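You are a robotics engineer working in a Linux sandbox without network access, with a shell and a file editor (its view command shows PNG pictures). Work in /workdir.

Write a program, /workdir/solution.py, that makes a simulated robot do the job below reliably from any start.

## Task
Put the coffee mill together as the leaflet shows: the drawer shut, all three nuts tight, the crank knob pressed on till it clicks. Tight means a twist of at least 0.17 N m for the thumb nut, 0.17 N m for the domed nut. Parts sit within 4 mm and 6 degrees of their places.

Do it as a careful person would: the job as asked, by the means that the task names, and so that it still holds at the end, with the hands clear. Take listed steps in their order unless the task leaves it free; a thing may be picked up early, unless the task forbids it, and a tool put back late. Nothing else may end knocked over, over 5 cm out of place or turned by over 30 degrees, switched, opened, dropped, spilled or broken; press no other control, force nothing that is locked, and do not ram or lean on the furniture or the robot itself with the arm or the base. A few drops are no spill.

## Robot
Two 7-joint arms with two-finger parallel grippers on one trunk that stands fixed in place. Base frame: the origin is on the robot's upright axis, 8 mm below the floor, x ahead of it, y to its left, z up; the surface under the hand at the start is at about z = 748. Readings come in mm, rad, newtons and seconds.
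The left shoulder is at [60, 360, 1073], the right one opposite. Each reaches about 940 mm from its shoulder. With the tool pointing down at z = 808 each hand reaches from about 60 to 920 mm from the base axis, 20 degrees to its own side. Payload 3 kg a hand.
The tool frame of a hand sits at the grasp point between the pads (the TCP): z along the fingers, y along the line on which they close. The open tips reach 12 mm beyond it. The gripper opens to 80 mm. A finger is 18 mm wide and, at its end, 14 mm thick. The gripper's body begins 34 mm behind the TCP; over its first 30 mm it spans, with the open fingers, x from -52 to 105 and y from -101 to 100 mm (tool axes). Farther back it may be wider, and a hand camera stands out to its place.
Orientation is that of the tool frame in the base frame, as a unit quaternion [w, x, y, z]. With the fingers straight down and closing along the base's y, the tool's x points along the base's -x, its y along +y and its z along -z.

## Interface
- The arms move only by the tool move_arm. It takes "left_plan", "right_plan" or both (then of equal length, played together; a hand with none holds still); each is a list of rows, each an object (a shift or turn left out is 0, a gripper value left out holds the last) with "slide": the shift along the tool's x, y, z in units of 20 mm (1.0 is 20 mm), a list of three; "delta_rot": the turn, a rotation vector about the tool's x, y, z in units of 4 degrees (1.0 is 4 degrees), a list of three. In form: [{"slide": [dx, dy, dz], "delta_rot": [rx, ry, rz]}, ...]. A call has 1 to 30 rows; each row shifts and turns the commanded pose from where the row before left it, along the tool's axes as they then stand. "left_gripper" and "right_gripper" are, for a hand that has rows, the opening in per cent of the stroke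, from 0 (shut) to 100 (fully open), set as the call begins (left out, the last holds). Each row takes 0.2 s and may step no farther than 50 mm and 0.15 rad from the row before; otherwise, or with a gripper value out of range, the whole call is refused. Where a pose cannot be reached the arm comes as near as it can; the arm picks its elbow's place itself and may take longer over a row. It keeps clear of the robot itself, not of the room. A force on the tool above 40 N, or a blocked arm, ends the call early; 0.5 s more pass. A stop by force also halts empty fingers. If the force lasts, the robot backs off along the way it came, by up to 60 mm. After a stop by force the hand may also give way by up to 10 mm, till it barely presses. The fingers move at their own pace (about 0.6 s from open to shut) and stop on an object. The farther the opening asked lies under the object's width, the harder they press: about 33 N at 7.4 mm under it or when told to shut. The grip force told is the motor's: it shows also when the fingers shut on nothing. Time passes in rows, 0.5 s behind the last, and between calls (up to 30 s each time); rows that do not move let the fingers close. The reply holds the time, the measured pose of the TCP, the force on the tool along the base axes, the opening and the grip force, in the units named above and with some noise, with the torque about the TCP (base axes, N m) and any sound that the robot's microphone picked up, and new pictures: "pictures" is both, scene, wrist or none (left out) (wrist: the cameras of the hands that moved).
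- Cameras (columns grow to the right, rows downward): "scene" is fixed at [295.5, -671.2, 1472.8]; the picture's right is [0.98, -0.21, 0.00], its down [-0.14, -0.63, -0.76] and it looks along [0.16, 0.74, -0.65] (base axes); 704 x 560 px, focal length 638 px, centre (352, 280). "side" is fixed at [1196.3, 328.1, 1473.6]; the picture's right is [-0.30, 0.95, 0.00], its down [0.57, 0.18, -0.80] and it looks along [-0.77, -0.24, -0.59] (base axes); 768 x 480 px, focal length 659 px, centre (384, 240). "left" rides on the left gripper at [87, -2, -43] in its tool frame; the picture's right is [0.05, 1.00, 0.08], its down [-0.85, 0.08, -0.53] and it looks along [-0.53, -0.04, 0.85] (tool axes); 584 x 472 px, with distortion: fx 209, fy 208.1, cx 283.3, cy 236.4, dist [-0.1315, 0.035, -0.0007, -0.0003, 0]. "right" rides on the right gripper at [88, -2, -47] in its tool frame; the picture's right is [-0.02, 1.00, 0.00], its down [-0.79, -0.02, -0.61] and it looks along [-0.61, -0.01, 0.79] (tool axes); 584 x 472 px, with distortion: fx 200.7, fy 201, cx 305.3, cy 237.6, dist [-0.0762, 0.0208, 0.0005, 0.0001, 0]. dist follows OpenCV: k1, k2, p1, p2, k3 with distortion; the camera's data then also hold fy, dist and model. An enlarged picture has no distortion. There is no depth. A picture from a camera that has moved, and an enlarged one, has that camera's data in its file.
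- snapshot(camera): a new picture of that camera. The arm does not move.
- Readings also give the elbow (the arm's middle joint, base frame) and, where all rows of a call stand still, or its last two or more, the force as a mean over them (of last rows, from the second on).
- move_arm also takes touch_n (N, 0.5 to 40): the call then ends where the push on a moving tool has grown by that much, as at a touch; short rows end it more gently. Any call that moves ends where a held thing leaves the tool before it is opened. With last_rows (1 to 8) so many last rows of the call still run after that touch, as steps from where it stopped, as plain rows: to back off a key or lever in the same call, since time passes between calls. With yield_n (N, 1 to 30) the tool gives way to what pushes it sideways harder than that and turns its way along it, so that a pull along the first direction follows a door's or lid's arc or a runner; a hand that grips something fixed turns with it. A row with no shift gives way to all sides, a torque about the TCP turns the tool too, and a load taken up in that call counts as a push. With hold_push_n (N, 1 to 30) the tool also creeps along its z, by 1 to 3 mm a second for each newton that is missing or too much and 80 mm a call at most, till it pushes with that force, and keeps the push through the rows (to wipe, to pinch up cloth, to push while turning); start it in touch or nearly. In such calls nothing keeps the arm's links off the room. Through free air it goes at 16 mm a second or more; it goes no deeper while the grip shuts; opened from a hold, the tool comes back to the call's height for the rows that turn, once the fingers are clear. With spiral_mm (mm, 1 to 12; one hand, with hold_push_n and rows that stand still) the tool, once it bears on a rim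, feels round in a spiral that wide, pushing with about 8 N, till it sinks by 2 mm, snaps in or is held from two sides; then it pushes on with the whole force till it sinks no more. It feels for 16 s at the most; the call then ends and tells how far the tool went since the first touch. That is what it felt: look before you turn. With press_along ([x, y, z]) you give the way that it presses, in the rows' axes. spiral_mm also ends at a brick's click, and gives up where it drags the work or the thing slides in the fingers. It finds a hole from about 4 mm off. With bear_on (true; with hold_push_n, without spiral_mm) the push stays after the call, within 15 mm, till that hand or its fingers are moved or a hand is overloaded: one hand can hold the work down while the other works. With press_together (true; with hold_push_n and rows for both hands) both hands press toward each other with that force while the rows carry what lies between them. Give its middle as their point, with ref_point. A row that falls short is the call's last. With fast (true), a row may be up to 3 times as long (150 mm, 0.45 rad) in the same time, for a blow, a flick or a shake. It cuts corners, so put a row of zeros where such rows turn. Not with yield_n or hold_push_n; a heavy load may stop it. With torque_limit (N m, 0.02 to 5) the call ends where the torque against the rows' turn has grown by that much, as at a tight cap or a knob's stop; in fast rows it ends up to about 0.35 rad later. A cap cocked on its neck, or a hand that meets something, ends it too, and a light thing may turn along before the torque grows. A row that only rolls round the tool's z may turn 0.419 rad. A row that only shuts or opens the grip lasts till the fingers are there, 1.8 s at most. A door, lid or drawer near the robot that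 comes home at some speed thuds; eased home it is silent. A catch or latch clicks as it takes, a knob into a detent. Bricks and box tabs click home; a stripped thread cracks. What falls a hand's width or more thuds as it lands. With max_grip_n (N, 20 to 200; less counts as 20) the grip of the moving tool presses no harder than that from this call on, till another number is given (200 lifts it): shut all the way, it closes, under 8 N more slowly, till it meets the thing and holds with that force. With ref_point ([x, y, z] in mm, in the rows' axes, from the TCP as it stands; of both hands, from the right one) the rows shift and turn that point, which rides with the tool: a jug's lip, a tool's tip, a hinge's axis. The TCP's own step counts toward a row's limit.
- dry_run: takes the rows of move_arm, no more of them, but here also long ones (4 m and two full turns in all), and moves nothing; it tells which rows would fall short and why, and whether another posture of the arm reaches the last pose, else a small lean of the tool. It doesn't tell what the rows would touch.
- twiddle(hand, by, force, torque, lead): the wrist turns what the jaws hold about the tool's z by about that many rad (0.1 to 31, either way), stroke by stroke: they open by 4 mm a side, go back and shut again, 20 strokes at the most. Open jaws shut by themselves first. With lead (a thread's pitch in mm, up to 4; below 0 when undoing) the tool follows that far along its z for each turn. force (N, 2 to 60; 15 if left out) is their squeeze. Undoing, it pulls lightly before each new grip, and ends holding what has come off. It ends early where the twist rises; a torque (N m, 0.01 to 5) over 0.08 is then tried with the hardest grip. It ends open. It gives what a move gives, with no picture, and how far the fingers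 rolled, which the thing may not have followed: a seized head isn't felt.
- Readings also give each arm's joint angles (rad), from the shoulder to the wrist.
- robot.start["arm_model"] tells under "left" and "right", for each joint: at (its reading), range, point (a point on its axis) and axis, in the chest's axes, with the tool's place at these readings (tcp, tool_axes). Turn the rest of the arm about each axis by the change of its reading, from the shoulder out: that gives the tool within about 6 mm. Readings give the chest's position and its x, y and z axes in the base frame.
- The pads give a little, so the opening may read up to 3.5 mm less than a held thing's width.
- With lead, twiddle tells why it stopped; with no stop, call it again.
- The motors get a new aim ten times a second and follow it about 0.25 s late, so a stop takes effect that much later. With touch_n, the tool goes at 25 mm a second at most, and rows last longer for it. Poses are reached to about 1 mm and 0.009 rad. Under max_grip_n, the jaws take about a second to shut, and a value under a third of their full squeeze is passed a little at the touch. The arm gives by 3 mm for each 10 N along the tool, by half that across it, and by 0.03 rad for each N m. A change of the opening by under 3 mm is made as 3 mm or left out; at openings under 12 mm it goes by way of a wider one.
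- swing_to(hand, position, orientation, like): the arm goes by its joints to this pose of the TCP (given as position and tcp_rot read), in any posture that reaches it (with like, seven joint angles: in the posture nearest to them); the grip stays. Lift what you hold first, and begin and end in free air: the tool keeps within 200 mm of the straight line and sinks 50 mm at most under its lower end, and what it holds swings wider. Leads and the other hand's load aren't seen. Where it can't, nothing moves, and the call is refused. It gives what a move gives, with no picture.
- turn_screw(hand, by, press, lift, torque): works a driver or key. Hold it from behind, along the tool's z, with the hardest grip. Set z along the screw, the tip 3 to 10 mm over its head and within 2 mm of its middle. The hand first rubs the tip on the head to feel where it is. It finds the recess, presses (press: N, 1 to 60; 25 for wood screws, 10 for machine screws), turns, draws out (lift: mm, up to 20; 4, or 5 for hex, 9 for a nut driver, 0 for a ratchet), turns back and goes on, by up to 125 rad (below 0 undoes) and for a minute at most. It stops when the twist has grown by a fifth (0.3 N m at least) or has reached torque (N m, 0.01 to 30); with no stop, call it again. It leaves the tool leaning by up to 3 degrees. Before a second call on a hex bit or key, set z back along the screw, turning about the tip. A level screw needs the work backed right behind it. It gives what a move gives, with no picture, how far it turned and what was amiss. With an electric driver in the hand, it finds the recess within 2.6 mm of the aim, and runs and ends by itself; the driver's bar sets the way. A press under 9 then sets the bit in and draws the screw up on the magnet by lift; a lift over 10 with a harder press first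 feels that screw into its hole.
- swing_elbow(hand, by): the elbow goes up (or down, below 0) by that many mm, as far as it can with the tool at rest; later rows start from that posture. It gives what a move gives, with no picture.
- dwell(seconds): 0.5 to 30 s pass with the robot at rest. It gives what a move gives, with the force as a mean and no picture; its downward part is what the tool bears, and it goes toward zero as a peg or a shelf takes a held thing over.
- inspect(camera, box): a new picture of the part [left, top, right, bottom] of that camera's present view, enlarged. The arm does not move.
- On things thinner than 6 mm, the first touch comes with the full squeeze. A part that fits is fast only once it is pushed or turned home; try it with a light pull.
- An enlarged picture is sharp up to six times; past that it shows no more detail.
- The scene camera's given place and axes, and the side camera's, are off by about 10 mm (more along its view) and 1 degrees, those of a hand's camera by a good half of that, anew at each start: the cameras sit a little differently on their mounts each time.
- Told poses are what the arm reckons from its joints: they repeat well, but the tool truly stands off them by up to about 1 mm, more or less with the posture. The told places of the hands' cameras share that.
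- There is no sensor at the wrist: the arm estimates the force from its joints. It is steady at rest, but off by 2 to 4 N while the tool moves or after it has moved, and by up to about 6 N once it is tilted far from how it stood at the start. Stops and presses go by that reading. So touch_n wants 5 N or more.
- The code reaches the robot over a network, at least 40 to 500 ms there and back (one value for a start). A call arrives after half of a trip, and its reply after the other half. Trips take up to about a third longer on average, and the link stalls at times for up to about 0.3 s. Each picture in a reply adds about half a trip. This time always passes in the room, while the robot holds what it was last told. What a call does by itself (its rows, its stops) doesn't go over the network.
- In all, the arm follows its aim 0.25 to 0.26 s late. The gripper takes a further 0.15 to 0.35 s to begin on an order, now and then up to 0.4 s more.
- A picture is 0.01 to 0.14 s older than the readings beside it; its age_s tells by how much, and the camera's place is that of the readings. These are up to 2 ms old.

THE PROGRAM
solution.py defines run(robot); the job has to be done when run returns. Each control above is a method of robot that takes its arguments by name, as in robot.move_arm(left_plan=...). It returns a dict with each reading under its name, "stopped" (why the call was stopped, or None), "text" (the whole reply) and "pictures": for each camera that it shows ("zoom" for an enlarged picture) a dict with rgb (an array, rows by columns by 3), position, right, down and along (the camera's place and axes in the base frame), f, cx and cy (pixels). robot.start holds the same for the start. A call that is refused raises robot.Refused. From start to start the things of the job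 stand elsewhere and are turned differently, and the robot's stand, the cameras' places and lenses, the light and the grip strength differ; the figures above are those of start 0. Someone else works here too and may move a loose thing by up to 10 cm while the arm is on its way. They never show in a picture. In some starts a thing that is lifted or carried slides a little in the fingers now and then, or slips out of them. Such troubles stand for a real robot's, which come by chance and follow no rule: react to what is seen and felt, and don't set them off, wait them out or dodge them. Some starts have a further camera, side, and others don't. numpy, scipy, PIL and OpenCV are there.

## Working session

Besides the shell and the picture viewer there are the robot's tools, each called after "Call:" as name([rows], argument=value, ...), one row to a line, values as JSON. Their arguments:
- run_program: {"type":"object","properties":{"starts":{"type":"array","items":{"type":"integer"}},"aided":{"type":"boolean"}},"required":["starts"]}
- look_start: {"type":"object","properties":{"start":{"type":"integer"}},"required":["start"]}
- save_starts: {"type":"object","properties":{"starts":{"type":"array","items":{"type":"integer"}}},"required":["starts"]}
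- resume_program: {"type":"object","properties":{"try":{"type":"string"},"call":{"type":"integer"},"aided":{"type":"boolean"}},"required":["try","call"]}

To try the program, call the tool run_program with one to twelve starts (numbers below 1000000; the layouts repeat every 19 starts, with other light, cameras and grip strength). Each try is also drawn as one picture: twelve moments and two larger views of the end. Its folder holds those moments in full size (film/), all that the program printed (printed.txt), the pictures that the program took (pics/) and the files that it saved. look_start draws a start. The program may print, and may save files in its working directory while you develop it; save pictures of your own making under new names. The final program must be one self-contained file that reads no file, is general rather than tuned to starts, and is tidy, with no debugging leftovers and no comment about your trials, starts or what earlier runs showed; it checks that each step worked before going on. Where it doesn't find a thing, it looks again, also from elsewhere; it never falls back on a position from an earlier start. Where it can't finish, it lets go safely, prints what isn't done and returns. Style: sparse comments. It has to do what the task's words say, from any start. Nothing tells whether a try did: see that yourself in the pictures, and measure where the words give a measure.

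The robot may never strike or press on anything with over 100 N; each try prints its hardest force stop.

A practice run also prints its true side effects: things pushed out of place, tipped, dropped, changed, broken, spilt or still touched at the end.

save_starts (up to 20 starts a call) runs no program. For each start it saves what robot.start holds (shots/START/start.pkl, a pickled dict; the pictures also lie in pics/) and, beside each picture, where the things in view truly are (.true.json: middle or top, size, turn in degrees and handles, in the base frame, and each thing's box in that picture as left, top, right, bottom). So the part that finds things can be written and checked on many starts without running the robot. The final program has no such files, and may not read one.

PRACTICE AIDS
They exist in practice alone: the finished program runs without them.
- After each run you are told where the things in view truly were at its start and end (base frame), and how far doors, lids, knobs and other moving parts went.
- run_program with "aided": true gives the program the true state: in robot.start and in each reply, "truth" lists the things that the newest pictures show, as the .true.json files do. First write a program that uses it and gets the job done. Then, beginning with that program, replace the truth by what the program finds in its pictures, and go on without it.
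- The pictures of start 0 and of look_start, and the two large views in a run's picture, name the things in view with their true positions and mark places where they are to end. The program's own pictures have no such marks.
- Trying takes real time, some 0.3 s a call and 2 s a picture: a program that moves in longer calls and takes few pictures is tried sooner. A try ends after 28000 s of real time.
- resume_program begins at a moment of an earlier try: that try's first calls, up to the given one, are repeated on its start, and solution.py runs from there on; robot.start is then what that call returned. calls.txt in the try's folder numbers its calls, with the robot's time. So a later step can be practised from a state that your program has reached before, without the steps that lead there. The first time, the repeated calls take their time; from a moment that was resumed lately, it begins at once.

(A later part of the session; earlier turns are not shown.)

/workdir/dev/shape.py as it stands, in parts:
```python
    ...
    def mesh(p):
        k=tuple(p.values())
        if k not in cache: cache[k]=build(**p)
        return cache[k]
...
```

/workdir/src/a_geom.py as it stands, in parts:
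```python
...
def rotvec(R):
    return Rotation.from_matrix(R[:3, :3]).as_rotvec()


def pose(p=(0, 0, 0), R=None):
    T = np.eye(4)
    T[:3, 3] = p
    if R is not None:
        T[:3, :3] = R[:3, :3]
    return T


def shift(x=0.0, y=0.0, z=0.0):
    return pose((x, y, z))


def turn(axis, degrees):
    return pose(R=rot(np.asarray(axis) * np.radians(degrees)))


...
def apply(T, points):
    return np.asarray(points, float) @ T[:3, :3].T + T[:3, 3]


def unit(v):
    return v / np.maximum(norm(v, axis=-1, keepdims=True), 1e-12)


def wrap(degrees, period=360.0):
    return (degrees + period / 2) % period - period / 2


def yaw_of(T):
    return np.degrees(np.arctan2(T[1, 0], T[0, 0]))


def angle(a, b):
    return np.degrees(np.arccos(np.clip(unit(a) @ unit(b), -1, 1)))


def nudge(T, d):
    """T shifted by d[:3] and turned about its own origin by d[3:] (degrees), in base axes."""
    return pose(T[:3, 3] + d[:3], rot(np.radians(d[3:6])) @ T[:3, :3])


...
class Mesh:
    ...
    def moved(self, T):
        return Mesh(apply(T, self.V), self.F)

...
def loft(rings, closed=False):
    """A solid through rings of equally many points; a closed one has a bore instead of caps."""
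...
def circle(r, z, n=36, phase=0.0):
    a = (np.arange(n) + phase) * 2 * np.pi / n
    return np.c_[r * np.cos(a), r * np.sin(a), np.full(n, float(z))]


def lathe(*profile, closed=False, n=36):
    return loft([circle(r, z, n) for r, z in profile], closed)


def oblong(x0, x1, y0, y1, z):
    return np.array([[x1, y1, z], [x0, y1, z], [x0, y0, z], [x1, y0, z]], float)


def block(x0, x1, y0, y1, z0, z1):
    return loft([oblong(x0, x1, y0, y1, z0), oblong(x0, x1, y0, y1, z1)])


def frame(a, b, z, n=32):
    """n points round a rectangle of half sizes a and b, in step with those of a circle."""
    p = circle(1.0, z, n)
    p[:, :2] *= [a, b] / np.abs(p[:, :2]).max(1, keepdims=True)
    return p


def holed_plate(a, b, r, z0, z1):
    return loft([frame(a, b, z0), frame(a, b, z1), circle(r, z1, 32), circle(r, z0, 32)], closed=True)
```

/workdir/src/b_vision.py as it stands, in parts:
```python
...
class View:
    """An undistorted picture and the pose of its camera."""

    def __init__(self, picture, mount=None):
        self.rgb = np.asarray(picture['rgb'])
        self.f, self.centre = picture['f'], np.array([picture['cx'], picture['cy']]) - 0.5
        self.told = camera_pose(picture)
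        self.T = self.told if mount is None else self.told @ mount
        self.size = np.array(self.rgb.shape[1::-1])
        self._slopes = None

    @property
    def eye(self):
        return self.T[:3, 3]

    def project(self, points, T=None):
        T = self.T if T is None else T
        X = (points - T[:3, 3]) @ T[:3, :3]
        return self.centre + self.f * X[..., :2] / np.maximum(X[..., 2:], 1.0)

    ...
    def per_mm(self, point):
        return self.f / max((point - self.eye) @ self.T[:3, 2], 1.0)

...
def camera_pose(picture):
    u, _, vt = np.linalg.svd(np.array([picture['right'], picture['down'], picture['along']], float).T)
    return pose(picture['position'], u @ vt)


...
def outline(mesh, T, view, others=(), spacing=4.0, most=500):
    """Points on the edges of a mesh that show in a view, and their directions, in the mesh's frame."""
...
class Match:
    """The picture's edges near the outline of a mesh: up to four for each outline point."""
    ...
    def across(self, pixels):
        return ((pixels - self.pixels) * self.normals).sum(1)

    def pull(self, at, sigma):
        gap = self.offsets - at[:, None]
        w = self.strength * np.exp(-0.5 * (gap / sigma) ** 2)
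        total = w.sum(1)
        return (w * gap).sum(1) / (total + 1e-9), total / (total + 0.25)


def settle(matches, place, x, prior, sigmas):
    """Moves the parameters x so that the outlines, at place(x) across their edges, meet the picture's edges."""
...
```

```bash
cd /workdir
cat > build.py <<'E'
import glob,sys
final='final' in sys.argv
files=sorted(glob.glob('/workdir/src/*.py'))+[a for a in sys.argv[1:] if a.endswith('.py')]
s=''.join(open(f).read() for f in files)
if final: s=''.join(l for l in s.splitlines(True) if '#DEV' not in l)
open('/workdir/solution.py','w').write(s); compile(s,'solution.py','exec'); print(len(s.splitlines()),'lines')
E
cat >> src/b_vision.py <<'E'


def fit(mesh, T, views, prior, reach, others=(), axes=None):
    """The pose near T at which a mesh meets the edges in the views, and the share of its outline found there.

    prior: how far it may be off, as shifts (mm) and turns (degrees) along the given axes.
    reach: how far from its outline edges are sought at first (mm).
    """
    axes = np.eye(3) if axes is None else axes[:3, :3]
    x, prior = np.zeros(6), np.maximum(np.asarray(prior, float), 1e-3)
    reach = max(reach * np.mean([v.per_mm(apply(T, mesh.V.mean(0))) for v in views]), 4.0)

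    def posed(x):
        return nudge(T, np.r_[axes @ x[:3], axes @ x[3:]])

    def place(x):
        return [m.across(m.view.project(apply(posed(x), m.points))) for m in matches]

    for r in np.geomspace(reach, 3.0, 2 + int(np.log2(reach / 3.0) * 1.3)):
        matches = [Match(mesh, posed(x), v, [*others, *v.blockers], r) for v in views]
        x = settle(matches, place, x, prior, [r / 2, r / 3.2])
    found = np.concatenate([m.pull(a, 1.2)[1] for m, a in zip(matches, place(x))])
    quality = found.sum() / (len(found) + 10)
    trace_fit(mesh, T, posed(x), views, others, quality)  #DEV
    return posed(x), quality
E
python3 - <<'E'
s=open('/workdir/src/b_vision.py').read()
s=s.replace("def __init__(self, picture, mount=None):","def __init__(self, picture, mount=None, blockers=()):").replace("        self._slopes = None\n","        self.blockers = list(blockers)\n        self._slopes = None\n",1)
open('/workdir/src/b_vision.py','w').write(s)
E
cat > src/c_parts.py <<'E'


# ---------------------------------------------------------------- the mill (nominal mm; each start has its own scale)

CASE_TOP, CASE_FRONT, CASE_FLOOR = 95.0, 56.9, 11.6
STUD_X, STUD_SHOULDER, STUD_TOP = 59.1, 143.0, 162.0
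LID_KNOB_Y, CRANK_PIN_X = 30.45, 85.9


def segment(r, y, z, n=25):
    a = np.linspace(np.arcsin(y / r), np.pi - np.arcsin(y / r), n)
    return np.c_[r * np.cos(a), r * np.sin(a), np.full(n, z)]


def cog(z):
    a = np.radians(np.arange(12)[:, None] * 30 + np.array([-9.0, -5.5, 5.5, 9.0])).ravel()
    r = np.tile([19.05, 17.65, 17.65, 19.05], 12)
    return np.c_[r * np.cos(a), r * np.sin(a), np.full(48, z)]


def case_mesh():
    def face(a, z0, z1, y):
        return np.array([[a, y, z1], [a, y, z0], [-a, y, z0], [-a, y, z1]])

    stud = lathe((5.24, CASE_TOP), (5.24, STUD_SHOULDER), (2.85, STUD_SHOULDER), (2.85, 160.5), (1.9, STUD_TOP), n=20)
    walls = loft([face(40.66, 11.42, 53.46, 48), face(40.66, 11.42, 53.46, -CASE_FRONT),
                  face(64.5, 11.41, 84.25, -CASE_FRONT), face(64.5, 11.41, 84.25, CASE_FRONT)])
    return (block(-73.8, 73.8, -66.3, 66.3, 0.9, 11.4) + walls + holed_plate(72.2, 62.65, 23.4, 84.25, CASE_TOP)
            + block(-23.85, 23.85, -CASE_FRONT - 0.1, -CASE_FRONT, 63.6, 76.6)
            + stud.moved(shift(STUD_X)) + stud.moved(shift(-STUD_X)))


def part_meshes():
    hole = lathe((3.43, -0.02), (3.43, 7.27), n=24)
    return {
        'case': case_mesh(),
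        'drawer': loft([oblong(-39.9, 39.9, 0, 101, 0), oblong(-39.9, 39.9, 0, 101, 41.2),
                        oblong(-37.2, 37.2, 2, 97.4, 41.2), oblong(-37.2, 37.2, 2, 97.4, 3)])
        + block(-45, 45, -7.8, 0, 0.6, 46)
        + lathe((4.1, 7.8), (4.1, 19.5), (9.55, 19.5), (9.55, 27.6), n=24).moved(shift(z=23.8) @ turn(EX, 90)),
        'ring': lathe((22.88, 0.2), (22.88, 21.4), (26.7, 21.4), (26.7, 31.8), (17.9, 31.8), (17.9, 0.2), closed=True),
        'spindle': lathe((2.4, 0), (2.4, 7.3), (15.3, 7.3), (15.3, 13.5), (6.5, 41.3), (4.73, 41.3), (4.73, 110.6), n=24)
        + block(-3.15, 3.15, -3.15, 3.15, 110.6, 128.6) + lathe((2.83, 128.6), (2.83, 138.5), (1.85, 140), n=20),
        'hopper': lathe((30.47, 0.5), (30.47, 13.5), (49.5, 38.45), (49.5, 47.5), (46.6, 47.5), (46.6, 39.5),
                        (25.86, 11.2), (27.2, 10.6), (27.2, 0.5), closed=True, n=60),
        'bridge': block(-70.45, 70.45, -10.4, 10.4, 0, 7.25) + lathe((5.2, -0.02), (5.2, 7.27), n=24)
        + hole.moved(shift(STUD_X)) + hole.moved(shift(-STUD_X)),
        'thumb nut': lathe((7.5, 0), (7.5, 2.8), (11.72, 2.8), (11.72, 12.1), (3.2, 12.1), (3.2, 0), closed=True),
        'lid': loft([segment(45.55, 12.35, 0), segment(45.55, 12.35, 6.05)])
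        + loft([segment(50.8, 11.6, 6.05), segment(50.8, 11.6, 8.45)])
        + lathe((4.66, 8.45), (4.66, 11.3), (6.65, 13.3), (6.65, 22.3), (5.15, 23.8), n=24).moved(shift(y=LID_KNOB_Y)),
        'sleeve': lathe((8.6, 0), (8.6, 12.65), (5.5, 12.65), (5.2, 0), closed=True),
        'setting ring': loft([cog(0), cog(7.4)]) + block(-3.5, 3.5, -3.5, 3.5, -0.02, 7.42),
        'crank': block(-10.32, 10.32, -10.32, 10.32, 0, 10.6) + block(-3.62, 3.62, -3.62, 3.62, -0.02, 10.62)
        + block(10.32, 93.3, -6.55, 6.55, 0.9, 6.4)
        + lathe((3.8, 6.4), (3.8, 23.7), (2.8, 24.7), n=20).moved(shift(CRANK_PIN_X)),
        'domed nut': lathe((7.47, 0), (7.47, 3.15), (10.9, 3.15), (10.9, 12.25), (7.5, 12.65), (7.5, 15.15),
                           (3.65, 18.55)),
        'knob': lathe((4.6, 12), (4.6, 0), (10.43, 0), (10.43, 17.73))
        + lathe((10.5, 17.73), (15.07, 23.7), (15.07, 34.2), (12.7, 37.55), (6.2, 39.9)),
    }
E
cat > src/d_arm.py <<'E'


# ---------------------------------------------------------------- arms

DOWN = pose(R=np.diag([-1.0, 1.0, -1.0]))
TIP = 12.0
STILL = {'slide': [0.0, 0.0, 0.0]}


class Trouble(Exception):
    """A step did not work."""


def hand_boxes(width):
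    """The hand as boxes (x0, x1, y0, y1, z0, z1) in the tool frame."""
    w = width / 2
    finger = np.array([[-5.5, 5.5, w, w + 13.8, 9, TIP], [-8.8, 8.8, w, w + 14.2, -5, 9.5],
                       [-9.5, 9.5, w + 7, w + 22, -12, -5], [-10, 10, w + 12, w + 29, -19, -12],
                       [-10.5, 10.5, w + 15, w + 36, -35, -19]])
    other = finger[:, [0, 1, 3, 2, 4, 5]] * [1, 1, -1, -1, 1, 1]
    body = [[-21, 21, -102, 102, -56, -34], [-27, 27, -103, 103, -76, -56], [-33, 33, -112, 112, -130, -76],
            [-53, -20, -19, 19, -90, -36], [70, 110, -20, 18, -82, -38], [30, 80, -9, 7, -104, -62],
            [-62, 62, -85, 85, -165, -110], [-55, 55, -55, 55, -260, -165]]
    return np.vstack([finger, other, body])


def pads_mesh(width):
    w = width / 2
    return block(-8.7, 8.7, w, w + 9.4, -5.3, 10) + block(-8.7, 8.7, -w - 9.4, -w, -5.3, 10)


def hand_mesh(width):
    """What the hand hides from its own camera, with a little to spare."""
    w = width / 2 - 0.25
    finger = (loft([oblong(-11, 11, w + 17, w + 42, -36), oblong(-11, 11, w + 19, w + 39, -24),
                    oblong(-9.5, 9.5, w + 7, w + 17, -5)]) + block(-9.2, 9.2, w, w + 15, -5.8, 11))
    return finger + finger.moved(turn(EZ, 180)) + block(-19, 22, -104, 104, -100, -32.5)


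def tool_pose(p, yaw, lean=(0.0, 0.0, 0.0)):
    return pose(p, rot(lean)) @ turn(EZ, yaw) @ DOWN


def lean_and_yaw(T):
    down = -T[:3, 2]
    lean = unit(np.cross(EZ, down)) * np.radians(angle(EZ, down))
    return lean, yaw_of(pose(R=rot(-lean)) @ T @ DOWN)


def between(A, B, step, step_turn=0.13):
    """Poses along the straight way from A (left out) to B."""
    d, r = B[:3, 3] - A[:3, 3], rotvec(B[:3, :3] @ A[:3, :3].T)
    n = int(max(1, np.ceil(norm(d) / step), np.ceil(norm(r) / step_turn)))
    return [pose(A[:3, 3] + d * t, rot(r * t) @ A[:3, :3]) for t in np.arange(1, n + 1) / n]


class Arm:
    def __init__(self, robot, side):
        self.robot, self.side = robot, side
        self.sign = 1 if side == 'left' else -1
        model = robot.start['arm_model'][side]
        self.chest = pose(robot.start['chest position'], np.array(robot.start['chest axes']).T)
        self.q_at, self.limits = np.array(model['at']), np.array(model['range'])
        self.pivots, self.axes = np.array(model['point']), unit(np.array(model['axis']))
        self.tool_at = pose(model['tcp'], np.array(model['tool_axes']).T)
        self.shoulder = apply(self.chest, self.pivots[0])
        self.read(robot.start)
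        self.aim = self.T
        self.lens = robot.start['pictures'].get(side) or robot.snapshot(camera=side)['pictures'][side]
        self.bracket = inv(self.T) @ camera_pose(self.lens)
        self.mount = np.eye(4)
        self.load = None
        self.hold = None

    def read(self, reply):
        w, x, y, z = reply[self.side + '_tcp_rot']
        self.T = pose(reply[self.side + '_position'], Rotation.from_quat([x, y, z, w]).as_matrix())
        self.q = np.array(reply[self.side + '_joint angles'])
        self.force = np.array(reply[self.side + '_ft_force'])
        self.torque = np.array(reply[self.side + '_torque'])
        self.width = reply[self.side + '_grip_width']
        self.squeeze = reply[self.side + '_finger_force']
        self.stopped, self.text = reply['stopped'], reply['text']
        trace_reply(self, reply)  #DEV

    @property
    def camera(self):
        """The camera's pose in the tool frame."""
        return self.bracket @ self.mount

    def chain(self, q):
        T, pivots, axes = self.chest, [], []
        for pivot, axis, a in zip(self.pivots, self.axes, q - self.q_at):
            pivots.append(apply(T, pivot))
            axes.append(T[:3, :3] @ axis)
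            R = rot(axis * a)
            T = T @ pose(pivot - R @ pivot, R)
        return T @ self.tool_at, np.array(pivots), np.array(axes)

    def bearing(self, p):
        return np.degrees(np.arctan2(p[1] - self.shoulder[1], p[0] - self.shoulder[0]))

    def easy_yaw(self, p):
        """The hand's yaw at p with the last joint in the middle of its range."""
        return self.bearing(p) + self.sign * np.degrees(self.limits[6].mean())

    def twist(self, T):
        return wrap(lean_and_yaw(T)[1] - self.easy_yaw(apply(T, [0, 0, -200])))

    def posture(self, T):
        """Joint angles, elbow up and well inside their ranges, that reach T; None if there are none."""
        span = norm(apply(T, [0, 0, -207]) - self.shoulder)
        if not 270 < span < 800 or abs(self.twist(T)) > 155:
            return None
        q = np.array([-self.sign * self.bearing(T[:3, 3]), 0.4, 0, 1.9, 0, 0.85,
                      self.limits[6].mean() + self.sign * np.radians(self.twist(T))])
        ease = np.array([1, 1, 0.25, 1, 1, 1, 1])
        for _ in range(25):
            at, pivots, axes = self.chain(q)
            error = np.r_[(T[:3, 3] - at[:3, 3]) / 300, cv2.Rodrigues(T[:3, :3] @ at[:3, :3].T)[0].ravel()]
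            if norm(error) < 3e-3:
                spare = np.minimum(q - self.limits[:, 0], self.limits[:, 1] - q)
                return q if (spare > [0.15, 0.1, 0.15, 0.12, 0.2, 0.2, 0.3]).all() and q[3] > 0.75 else None
            J = np.vstack([np.cross(axes, at[:3, 3] - pivots).T / 300, axes.T]) * ease
            step = ease * (J.T @ np.linalg.solve(J @ J.T + 2e-3 * np.eye(6), error))
            q = q + step * min(1.0, 0.5 / np.abs(step).max())
        return None

    def rows(self, rows, grip=None, **options):
        if grip is not None:
            options[self.side + '_gripper'] = float(np.clip(grip / 0.8, 0, 100))
        self.read(self.robot.move_arm(**{self.side + '_plan': rows}, **options))

    def follow(self, poses, rest=1, **options):
        """Moves through the poses; tells whether it got to the end without a stop."""
        rows = []
        for T in poses:
            step = inv(self.aim) @ T
            rows.append({'slide': (step[:3, 3] / 20).tolist(), 'delta_rot': (np.degrees(rotvec(step)) / 4).tolist()})
            self.aim = T
        rows += [STILL] * rest
        for k in range(0, len(rows), 30):
            self.rows(rows[k:k + 30], **options)
            if self.stopped:
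                self.aim = self.T
                return False
        return True

    def move(self, T, step=30.0, **options):
        return self.follow(between(self.aim, T, step), **options)

    def miss(self, T):
        return norm(T[:3, 3] - self.T[:3, 3]), np.degrees(norm(rotvec(inv(T) @ self.T)))

    def home_in(self, T, within=0.3, point=(0, 0, 0), tries=5):
        """Small corrections in free air, till a point that rides with the tool is where T puts it."""
        for _ in range(tries):
            if norm(apply(T, point) - apply(self.T, point)) < within and self.miss(T)[1] < 1.2 * within:
                break
            self.aim = self.T
            self.move(T)

    def touch(self, T, force=6.0, step=1.0):
        """Moves toward T; tells whether it met something on the way."""
        return not self.move(T, step, touch_n=force)

    def grip(self, width, force=200):
        self.rows([STILL] * 2, grip=width, max_grip_n=force)

    def look(self, points):
        """An enlarged picture from the hand's camera that takes in the points."""
        lens = self.lens
        size = np.array(lens['rgb'].shape[1::-1])
        X = apply(inv(self.T @ self.camera), points)
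        X = np.c_[np.clip(X[:, :2] / np.maximum(X[:, 2:], 1.0), -1.6, 1.6), np.ones(len(X))]
        K = np.array([[lens['f'], 0, lens['cx']], [0, lens.get('fy', lens['f']), lens['cy']], [0, 0, 1]])
        pixels = cv2.projectPoints(X, np.zeros(3), np.zeros(3), K, np.array(lens.get('dist', [0.0] * 5), float))[0][:, 0]
        lo, hi = np.clip([pixels.min(0), pixels.max(0)], 0, size)
        half = size / 2 * np.clip(((hi - lo) / size).max(), 1 / 6, 1)
        middle = np.clip((lo + hi) / 2, half, size - half)
        box = [int(round(v)) for v in (*(middle - half), *(middle + half))]
        reply = self.robot.inspect(camera=self.side, box=box)
        trace_picture(self, reply)  #DEV
        return View(reply['pictures']['zoom'], self.mount, [(hand_mesh(self.width), self.T)])
E
cat > dev/trace.py <<'E'


import pickle, os, time
TR = dict(n=0, truth={}, pics=[], draw=True)
np.set_printoptions(precision=2, suppress=True, linewidth=200)
def draw(view, solids, others=(), gam=0.6, cols=((255, 0, 0), (0, 200, 0), (255, 0, 255), (0, 0, 255)), im=None):
    if im is None: im = np.ascontiguousarray((255 * (view.rgb[..., ::-1] / 255.) ** gam).astype(np.uint8))
    for i, (m, T) in enumerate(solids):
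        P, _ = outline(m, T, view, list(others) + view.blockers, spacing=4, most=2000)
        for u in view.project(apply(T, P)): cv2.circle(im, tuple((u * 16).round().astype(int)), 9, cols[i % len(cols)], -1, cv2.LINE_AA, 4)
    return im
def trace_fit(mesh, T0, T, views, others, q):
    if not TR['draw']: return
    os.makedirs('fit', exist_ok=True)
    for v in views[-2:]:
        im = np.ascontiguousarray(draw(v, [(mesh, T)], others)[::-1, ::-1]); TR['n'] += 1
        cv2.putText(im, f"{TR['n']} q{q:.2f} {T[:3,3]-T0[:3,3]} {np.degrees(rotvec(T[:3,:3]@T0[:3,:3].T))}", (4, 16), 0, .5, (0, 0, 255), 1, cv2.LINE_AA)
        cv2.imwrite(f"fit/{TR['n']:03d}.jpg", im)
def trace_reply(arm, r):
    extra = [l for l in r['text'].split('\n') if l and not l.startswith(('left_', 'right_', 'chest', 't:', 'truth', 'left joints allow', 'right joints allow')) and 'changed by as much as was asked' not in l]
    if extra: print('   >', r['t'], arm.side, ' | '.join(extra)[:400])
def trace_picture(arm, r):
    for t in r.get('truth') or []: TR['truth'].setdefault(t['name'], []).append(t)
    TR['last'] = r.get('truth')
def ps(T): return f"{T[:3,3]} yaw {yaw_of(T):.1f} tilt {angle(T[:3,2],EZ):.1f}"
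E
cat > dev/exp1.py <<'E'

def run(robot):
    fresh='arm_model' in robot.start and robot.start['t']<1
    st0=pickle.load(open('/workdir/shots/0/start.pkl','rb'))
    robot.start.setdefault('arm_model',st0['arm_model'])
    L,R=Arm(robot,'left'),Arm(robot,'right'); ME=part_meshes()
    M=pickle.load(open('/workdir/dev/case0.pkl','rb'))[2]; L.mount,R.mount=M['left'],M['right']
    Z=748.05; TT=lambda x,y,a=0,z=Z: shift(x,y,z)@turn(EZ,a)
    S=dict(case=TT(517.7,129.2,-87.3),done=[],step=0)
    if not fresh: S=pickle.load(open(RESUME,'rb'))
    def asm():
        m=ME['case']
        for k,T in S['done']: m=m+ME[k].moved(T)
        return m
    def box(k,T,m=8):
        lo,hi=ME[k].V.min(0)-m,ME[k].V.max(0)+m
        return apply(T,block(lo[0],hi[0],lo[1],hi[1],lo[2]+m,hi[2]-m).V)
    def travel(A,T,h=1000,grip=None):
        a=A.aim=A.T; h=max(h,a[2,3],T[2,3]); l0,y0=lean_and_yaw(a); l1,y1=lean_and_yaw(T)
        y0=A.easy_yaw(apply(a,[0,0,-200]))+A.twist(a); y1=A.easy_yaw(apply(T,[0,0,-200]))+A.twist(T)
        p0,p1=np.r_[a[:2,3],h],np.r_[T[:2,3],h]
        n=int(max(1,norm(p1-p0)/35,(abs(y1-y0)+np.degrees(norm(l1-l0)))/7))+1
        P=between(a,pose(p0,a),25)+[tool_pose(p0+(p1-p0)*t,y0+(y1-y0)*t,l0+(l1-l0)*t) for t in np.arange(1,n+1)/n]+between(pose(p1,T),T,20)
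        if A.posture(T) is None: print('NO POSTURE',ps(T),A.twist(T))
        A.follow(P,grip=grip)
        if A.miss(T)[0]>3: print('MISS',A.miss(T),A.q)
    def park(A): travel(A,tool_pose([330,480*A.sign,1100],0))
    def pick(A,k,T,G,w,force=200):
        g=T@G; travel(A,shift(z=35)@g,grip=w)
        T,q=fit(ME[k],T,[A.look(box(k,T))],[1,1,.2,0,0,1],1.5); g=T@G
        A.move(shift(z=15)@g,10); A.home_in(shift(z=15)@g); A.move(g,4); A.home_in(g)
        A.grip(0,force); H=inv(A.T)@T; print('pick',k,round(q,2),A.width,A.squeeze,A.miss(g)); f0=A.force
        A.move(shift(z=25)@A.aim,8,max_grip_n=200)
        T2,q=fit(ME[k],A.T@H,[A.look(box(k,A.T@H))],[.5,.5,.5,2,2,2],2,axes=A.T); print(' inhand',ps(inv(A.T@H)@T2),round(q,2),A.width,A.force-f0)
        return inv(A.T)@T2
    def mate(A,k,H,goal,depth,carry,w,way=EZ,over=2,release=True,force=7,err=(0,0,0)):
        up=lambda d: S['case']@pose(way*d+err)@goal@inv(H)
        travel(A,up(depth+8),carry)
        v=A.look(np.vstack([box(k,A.T@H),box(k,S['case']@goal,25)]))
        T2,q=fit(ME[k],A.T@H,[v],[.2,.2,.2,1,1,1],1,[(asm(),S['case'])],axes=A.T); print(' inhand',ps(inv(A.T@H)@T2),round(q,2),A.width); H=inv(A.T)@T2
        C,q=fit(asm(),S['case'],[v],[1,1,.3,0,0,.3],1.5,[(ME[k],T2)]); print(' case',ps(inv(S['case'])@C),round(q,2)); S['case']=C
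        A.move(up(depth+2),4); A.home_in(up(depth+2),.25,H[:3,3]); print(' hover',ps(inv(C@goal)@A.T@H),A.force)
        hit=A.touch(up(max(depth-6,-over)),force) or A.touch(up(-over),force,2)
        print('mate',k,hit,ps(inv(C@goal)@A.T@H),A.force)
        if release: letgo(A,k,goal,w)
        return H
    def letgo(A,k,goal,w):
        A.grip(w); A.aim=A.T; A.move(A.T@shift(z=-45),10)
        C=S['case']; v=A.look(box(k,C@goal,20))
        T2,q=fit(ME[k],C@goal,[v],[1,1,3,2,2,5],3,[(asm(),C)]); print(' seated',ps(inv(C@goal)@T2),round(q,2))
        for t in TR['last'] or []:
            if k in t['name']: print('   ',t['name'],t['centre'],t['yaw'],t['tilt'],t['foot_top_z'])
        S['done'].append((k,goal))
    def G(x,y,z,yaw,pitch=0,roll=0): return shift(x,y,z)@turn(EZ,yaw)@turn(EX,roll)@turn(EY,pitch)@DOWN
    exec(open('/workdir/dev/steps.py').read(),{**globals(),**locals()})
E
cat > dev/steps.py <<'E'
def s0():
    park(R)
    T=TT(379.2,459.7,56.3); H=pick(L,'drawer',T,G(0,-23.5,23.8,90,-15)@shift(z=-3.4),34)
    goal=shift(0,-CASE_FRONT,CASE_FLOOR+.4)
    mate(L,'drawer',H,goal,101,1000,34,way=-EY)
def s0():
    park(R)
    T=TT(379.2,459.7,56.3); g=G(0,-23.5,23.8,90,-15)@shift(z=-3.4); g1=G(0,-23.5,23.8,-90,0)@shift(z=-3.4)
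    H=pick(L,'drawer',T,g1,34); T=TT(330,480,-90); travel(L,shift(z=15)@T@inv(H),830); L.touch(shift(z=-3)@T@inv(H)); L.grip(34); L.move(shift(z=40)@L.aim)
    H=pick(L,'drawer',T,g,34)
    goal=shift(0,-CASE_FRONT,CASE_FLOOR+.4)
    mate(L,'drawer',H,goal,101,870,34,way=-EY)
def s1():
    H=pick(L,'ring',TT(494,494,-87),G(0,0,29,87),68); mate(L,'ring',H,shift(z=73.6),21.4,980,62)
def s2():
    H=pick(L,'spindle',TT(473.5,356.8,-105),G(0,0,123,90),24); mate(L,'spindle',H,shift(z=53),52.5,1060,24,over=6)
def s3():
    H=pick(L,'hopper',TT(331,233.7,-87),G(0,48,47,0,45)@shift(z=-3.4),12); mate(L,'hopper',H,shift(z=95),11,1030,14)
def s4():
    park(L)
    H=pick(R,'bridge',TT(585.9,-109,-116.3,761.1),G(27,0,12,0),36); mate(R,'bridge',H,shift(z=143),50,1000,32)
for i,f in enumerate([s0,s1,s2,s3,s4]):
    if i>=S['step']:
        f(); S['step']=i+1; pickle.dump(S,open(f'state{i+1}.pkl','wb')); print('== step',i+1,robot.dwell(seconds=.5)['t'])
E
python3 build.py dev/trace.py dev/exp1.py
```

```text
648 lines
```

Call:
run_program(starts=[0], aided=true)

```text
start 0: the program ran to its end; ended at 294 s after 175 calls; force stops 15, the hardest at 90 N; side effects: none; picture: runs/007_start0/film.png
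truly, at the start (base frame, mm): mill case middle [518.0, 129.0, 829.0], turned -87.0 degrees; grounds drawer middle [349.0, 480.0, 771.0], turned 56.0 degrees; burr ring middle [494.0, 494.0, 764.0], turned -21.0 degrees; burr spindle middle [474.0, 357.0, 818.0], turned 75.0 degrees; bean hopper middle [331.0, 234.0, 771.0], turned -78.0 degrees; bridge bar middle [586.0, -109.0, 765.0], turned -116.0 degrees; half lid middle [371.0, -138.0, 760.0], turned -104.0 degrees; half lid middle [730.0, -178.0, 760.0], turned -74.0 degrees; spacer sleeve middle [336.0, -11.0, 754.0], turned 142.0 degrees; setting ring middle [647.0, 134.0, 752.0], turned -1.0 degrees; crank arm middle [301.0, 41.0, 760.0], turned -98.0 degrees; thumb nut middle [667.0, 73.0, 754.0], turned 68.0 degrees; thumb nut middle [616.0, -193.0, 754.0], turned 39.0 degrees; domed nut middle [665.0, -218.0, 757.0], turned 74.0 degrees; crank knob middle [476.0, -273.0, 762.0], turned -137.0 degrees; parts rest middle [563.0, -98.0, 754.0], turned -116.0 degrees
truly, at the end (base frame, mm): mill case middle [515.0, 129.0, 829.0], turned -84.0 degrees; grounds drawer middle [371.0, 500.0, 771.0], turned -74.0 degrees; burr ring middle [516.0, 130.0, 838.0], turned -23.0 degrees; burr spindle middle [515.0, 129.0, 872.0], turned 101.0 degrees; bean hopper middle [331.0, 234.0, 771.0], turned -78.0 degrees; bridge bar middle [577.0, 133.0, 847.0], turned -45.0 degrees; half lid middle [371.0, -138.0, 760.0], turned -104.0 degrees; half lid middle [730.0, -178.0, 760.0], turned -74.0 degrees; spacer sleeve middle [336.0, -11.0, 754.0], turned 142.0 degrees; setting ring middle [647.0, 134.0, 752.0], turned -1.0 degrees; crank arm middle [301.0, 41.0, 760.0], turned -98.0 degrees; thumb nut middle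 [667.0, 73.0, 754.0], turned 68.0 degrees; thumb nut middle [616.0, -193.0, 754.0], turned 39.0 degrees; domed nut middle [665.0, -218.0, 757.0], turned 74.0 degrees; crank knob middle [476.0, -273.0, 762.0], turned -137.0 degrees; parts rest middle [563.0, -98.0, 754.0], turned -116.0 degrees
ck bridge 0.76 20.6 32.9 (np.float64(0.5907587346086395), np.float64(0.6985079184383676))
   > 265.1 right stops so far: 15, the hardest at 90 N
 inhand [-0.29  0.51  0.06] yaw 0.4 tilt 0.6 0.76 20.6 [ 0.1  1.  -0.6]
NO POSTURE [518.49 103.58 960.46] yaw 92.3 tilt 178.8 -178.2445887177039
   > 272.5 right stops so far: 15, the hardest at 90 N
   > 277.6 right right hand out of reach, approached as far as the arm can: row 22 (row 22: joint 1, 7 at its end (1 is at the shoulder); short by 5.0 mm and 0.087 rad) | stops so far: 15, the hardest at 90 N
MISS (np.float64(51.68243086976263), np.float64(40.46998510370887)) [ 2.85 -0.78 -1.84  1.77 -0.82  1.23  2.07]
 inhand [-0.61 -0.14 -0.31] yaw -0.6 tilt 0.1 0.75 20.6
 case [ 0.5  -0.69 -0.01] yaw 0.1 tilt 0.0 0.31
   > 279.5 right stops so far: 15, the hardest at 90 N
   > 280.4 right right hand out of reach, approached as far as the arm can: row 1 (row 1: joint 1, 7 at its end (1 is at the shoulder); short by 8.0 mm and 0.105 rad) | stops so far: 15, the hardest at 90 N
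   > 281.4 right right hand out of reach, approached as far as the arm can: row 1 (row 1: joint 1, 7 at its end (1 is at the shoulder); short by 9.0 mm and 0.105 rad) | stops so far: 15, the hardest at 90 N
   > 282.3 right right hand out of reach, approached as far as the arm can: row 1 (row 1: joint 1, 7 at its end (1 is at the shoulder); short by 9.0 mm and 0.105 rad) | stops so far: 15, the hardest at 90 N
   > 283.2 right right hand out of reach, approached as far as the arm can: row 1 (row 1: joint 1, 7 at its end (1 is at the shoulder); short by 9.0 mm and 0.105 rad) | stops so far: 15, the hardest at 90 N
   > 284.2 right right hand out of reach, approached as far as the arm can: row 1 (row 1: joint 1, 7 at its end (1 is at the shoulder); short by 9.0 mm and 0.105 rad) | stops so far: 15, the hardest at 90 N
 hover [ 37.92 -13.29  92.2 ] yaw 38.1 tilt 0.2 [-1.4  1.  -1.7]
   > 287.1 right stops so far: 15, the hardest at 90 N
   > 288.8 right right hand out of reach, approached as far as the arm can: row 5 (row 5: joint 1, 7 at its end (1 is at the shoulder); short by 4.0 mm and 0.0 rad) | stops so far: 15, the hardest at 90 N
mate bridge False [ 40.56 -13.03  77.64] yaw 38.5 tilt 0.4 [-3.9  1.  -0.2]
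   > 290.2 right stops so far: 15, the hardest at 90 N
   > 292.2 right stops so far: 15, the hardest at 90 N
 seated [ 0.21 -0.35 -2.42] yaw -1.2 tilt 0.2 0.32
    bridge bar [577.0, 133.0, 847.0] -45.0 180 [843.0, 851.0]
== step 5 293.9
```

```bash
cd /workdir && wc -l src/*.py dev/*.py && cat src/a_geom.py
```

```text
  137 src/a_geom.py
  186 src/b_vision.py
   61 src/c_parts.py
  184 src/d_arm.py
   55 dev/exp1.py
   17 dev/lay.py
   12 dev/mont.py
   58 dev/shape.py
   56 dev/shape2.py
   24 dev/steps.py
   10 dev/t.py
   25 dev/trace.py
   18 dev/tri.py
  843 total
import cv2
import numpy as np
from scipy.spatial.transform import Rotation

EX, EY, EZ = np.eye(3)
norm = np.linalg.norm


# ---------------------------------------------------------------- poses

def rot(vector):
    return cv2.Rodrigues(np.asarray(vector, float))[0]


def rotvec(R):
    return Rotation.from_matrix(R[:3, :3]).as_rotvec()


def pose(p=(0, 0, 0), R=None):
    T = np.eye(4)
    T[:3, 3] = p
    if R is not None:
        T[:3, :3] = R[:3, :3]
    return T


def shift(x=0.0, y=0.0, z=0.0):
    return pose((x, y, z))


def turn(axis, degrees):
    return pose(R=rot(np.asarray(axis) * np.radians(degrees)))


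def inv(T):
    return pose(-T[:3, :3].T @ T[:3, 3], T[:3, :3].T)


def apply(T, points):
    return np.asarray(points, float) @ T[:3, :3].T + T[:3, 3]


def unit(v):
    return v / np.maximum(norm(v, axis=-1, keepdims=True), 1e-12)


def wrap(degrees, period=360.0):
    return (degrees + period / 2) % period - period / 2


def yaw_of(T):
    return np.degrees(np.arctan2(T[1, 0], T[0, 0]))


def angle(a, b):
    return np.degrees(np.arccos(np.clip(unit(a) @ unit(b), -1, 1)))


def nudge(T, d):
    """T shifted by d[:3] and turned about its own origin by d[3:] (degrees), in base axes."""
    return pose(T[:3, 3] + d[:3], rot(np.radians(d[3:6])) @ T[:3, :3])


# ---------------------------------------------------------------- meshes

class Mesh:
    """Triangles, and the edges between them that can show in a picture."""

    def __init__(self, vertices, triangles):
        self.V, self.F = np.asarray(vertices, float), np.asarray(triangles, int)
        self._edges = None

    def __add__(self, other):
        return Mesh(np.vstack([self.V, other.V]), np.vstack([self.F, other.F + len(self.V)]))

    def moved(self, T):
        return Mesh(apply(T, self.V), self.F)

    def scaled(self, factor):
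        return Mesh(self.V * factor, self.F)

    def edges(self):
        if self._edges is None:
            a, b, c = self.V[self.F].transpose(1, 0, 2)
            normals = unit(np.cross(b - a, c - a))
            pairs = np.sort(np.vstack([self.F[:, [0, 1]], self.F[:, [1, 2]], self.F[:, [2, 0]]]), axis=1)
            order = np.lexsort(pairs.T)
            pairs, face = pairs[order], order % len(self.F)
            twin = np.flatnonzero((pairs[1:] == pairs[:-1]).all(1))
            n1, n2 = normals[face[twin]], normals[face[twin + 1]]
            bend = (n1 * n2).sum(1)
            keep = bend < 0.99999
            self._edges = pairs[twin][keep], n1[keep], n2[keep], bend[keep] < 0.6
        return self._edges


def loft(rings, closed=False):
    """A solid through rings of equally many points; a closed one has a bore instead of caps."""
    n, k = len(rings[0]), len(rings)
    i = np.arange(n)
    j = (i + 1) % n
    V, F = list(rings), []
    for lo in range(k if closed else k - 1):
        a, b = lo * n, (lo + 1) % k * n
        F += [np.c_[a + i, a + j, b + j], np.c_[a + i, b + j, b + i]]
    if not closed:
        V += [rings[0].mean(0)[None], rings[-1].mean(0)[None]]
        F += [np.c_[0 * i + k * n, j, i], np.c_[0 * i + k * n + 1, (k - 1) * n + i, (k - 1) * n + j]]
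    return Mesh(np.vstack(V), np.vstack(F))


def circle(r, z, n=36, phase=0.0):
    a = (np.arange(n) + phase) * 2 * np.pi / n
    return np.c_[r * np.cos(a), r * np.sin(a), np.full(n, float(z))]


def lathe(*profile, closed=False, n=36):
    return loft([circle(r, z, n) for r, z in profile], closed)


def oblong(x0, x1, y0, y1, z):
    return np.array([[x1, y1, z], [x0, y1, z], [x0, y0, z], [x1, y0, z]], float)


def block(x0, x1, y0, y1, z0, z1):
    return loft([oblong(x0, x1, y0, y1, z0), oblong(x0, x1, y0, y1, z1)])


def frame(a, b, z, n=32):
    """n points round a rectangle of half sizes a and b, in step with those of a circle."""
    p = circle(1.0, z, n)
    p[:, :2] *= [a, b] / np.abs(p[:, :2]).max(1, keepdims=True)
    return p


def holed_plate(a, b, r, z0, z1):
    return loft([frame(a, b, z0), frame(a, b, z1), circle(r, z1, 32), circle(r, z0, 32)], closed=True)
```

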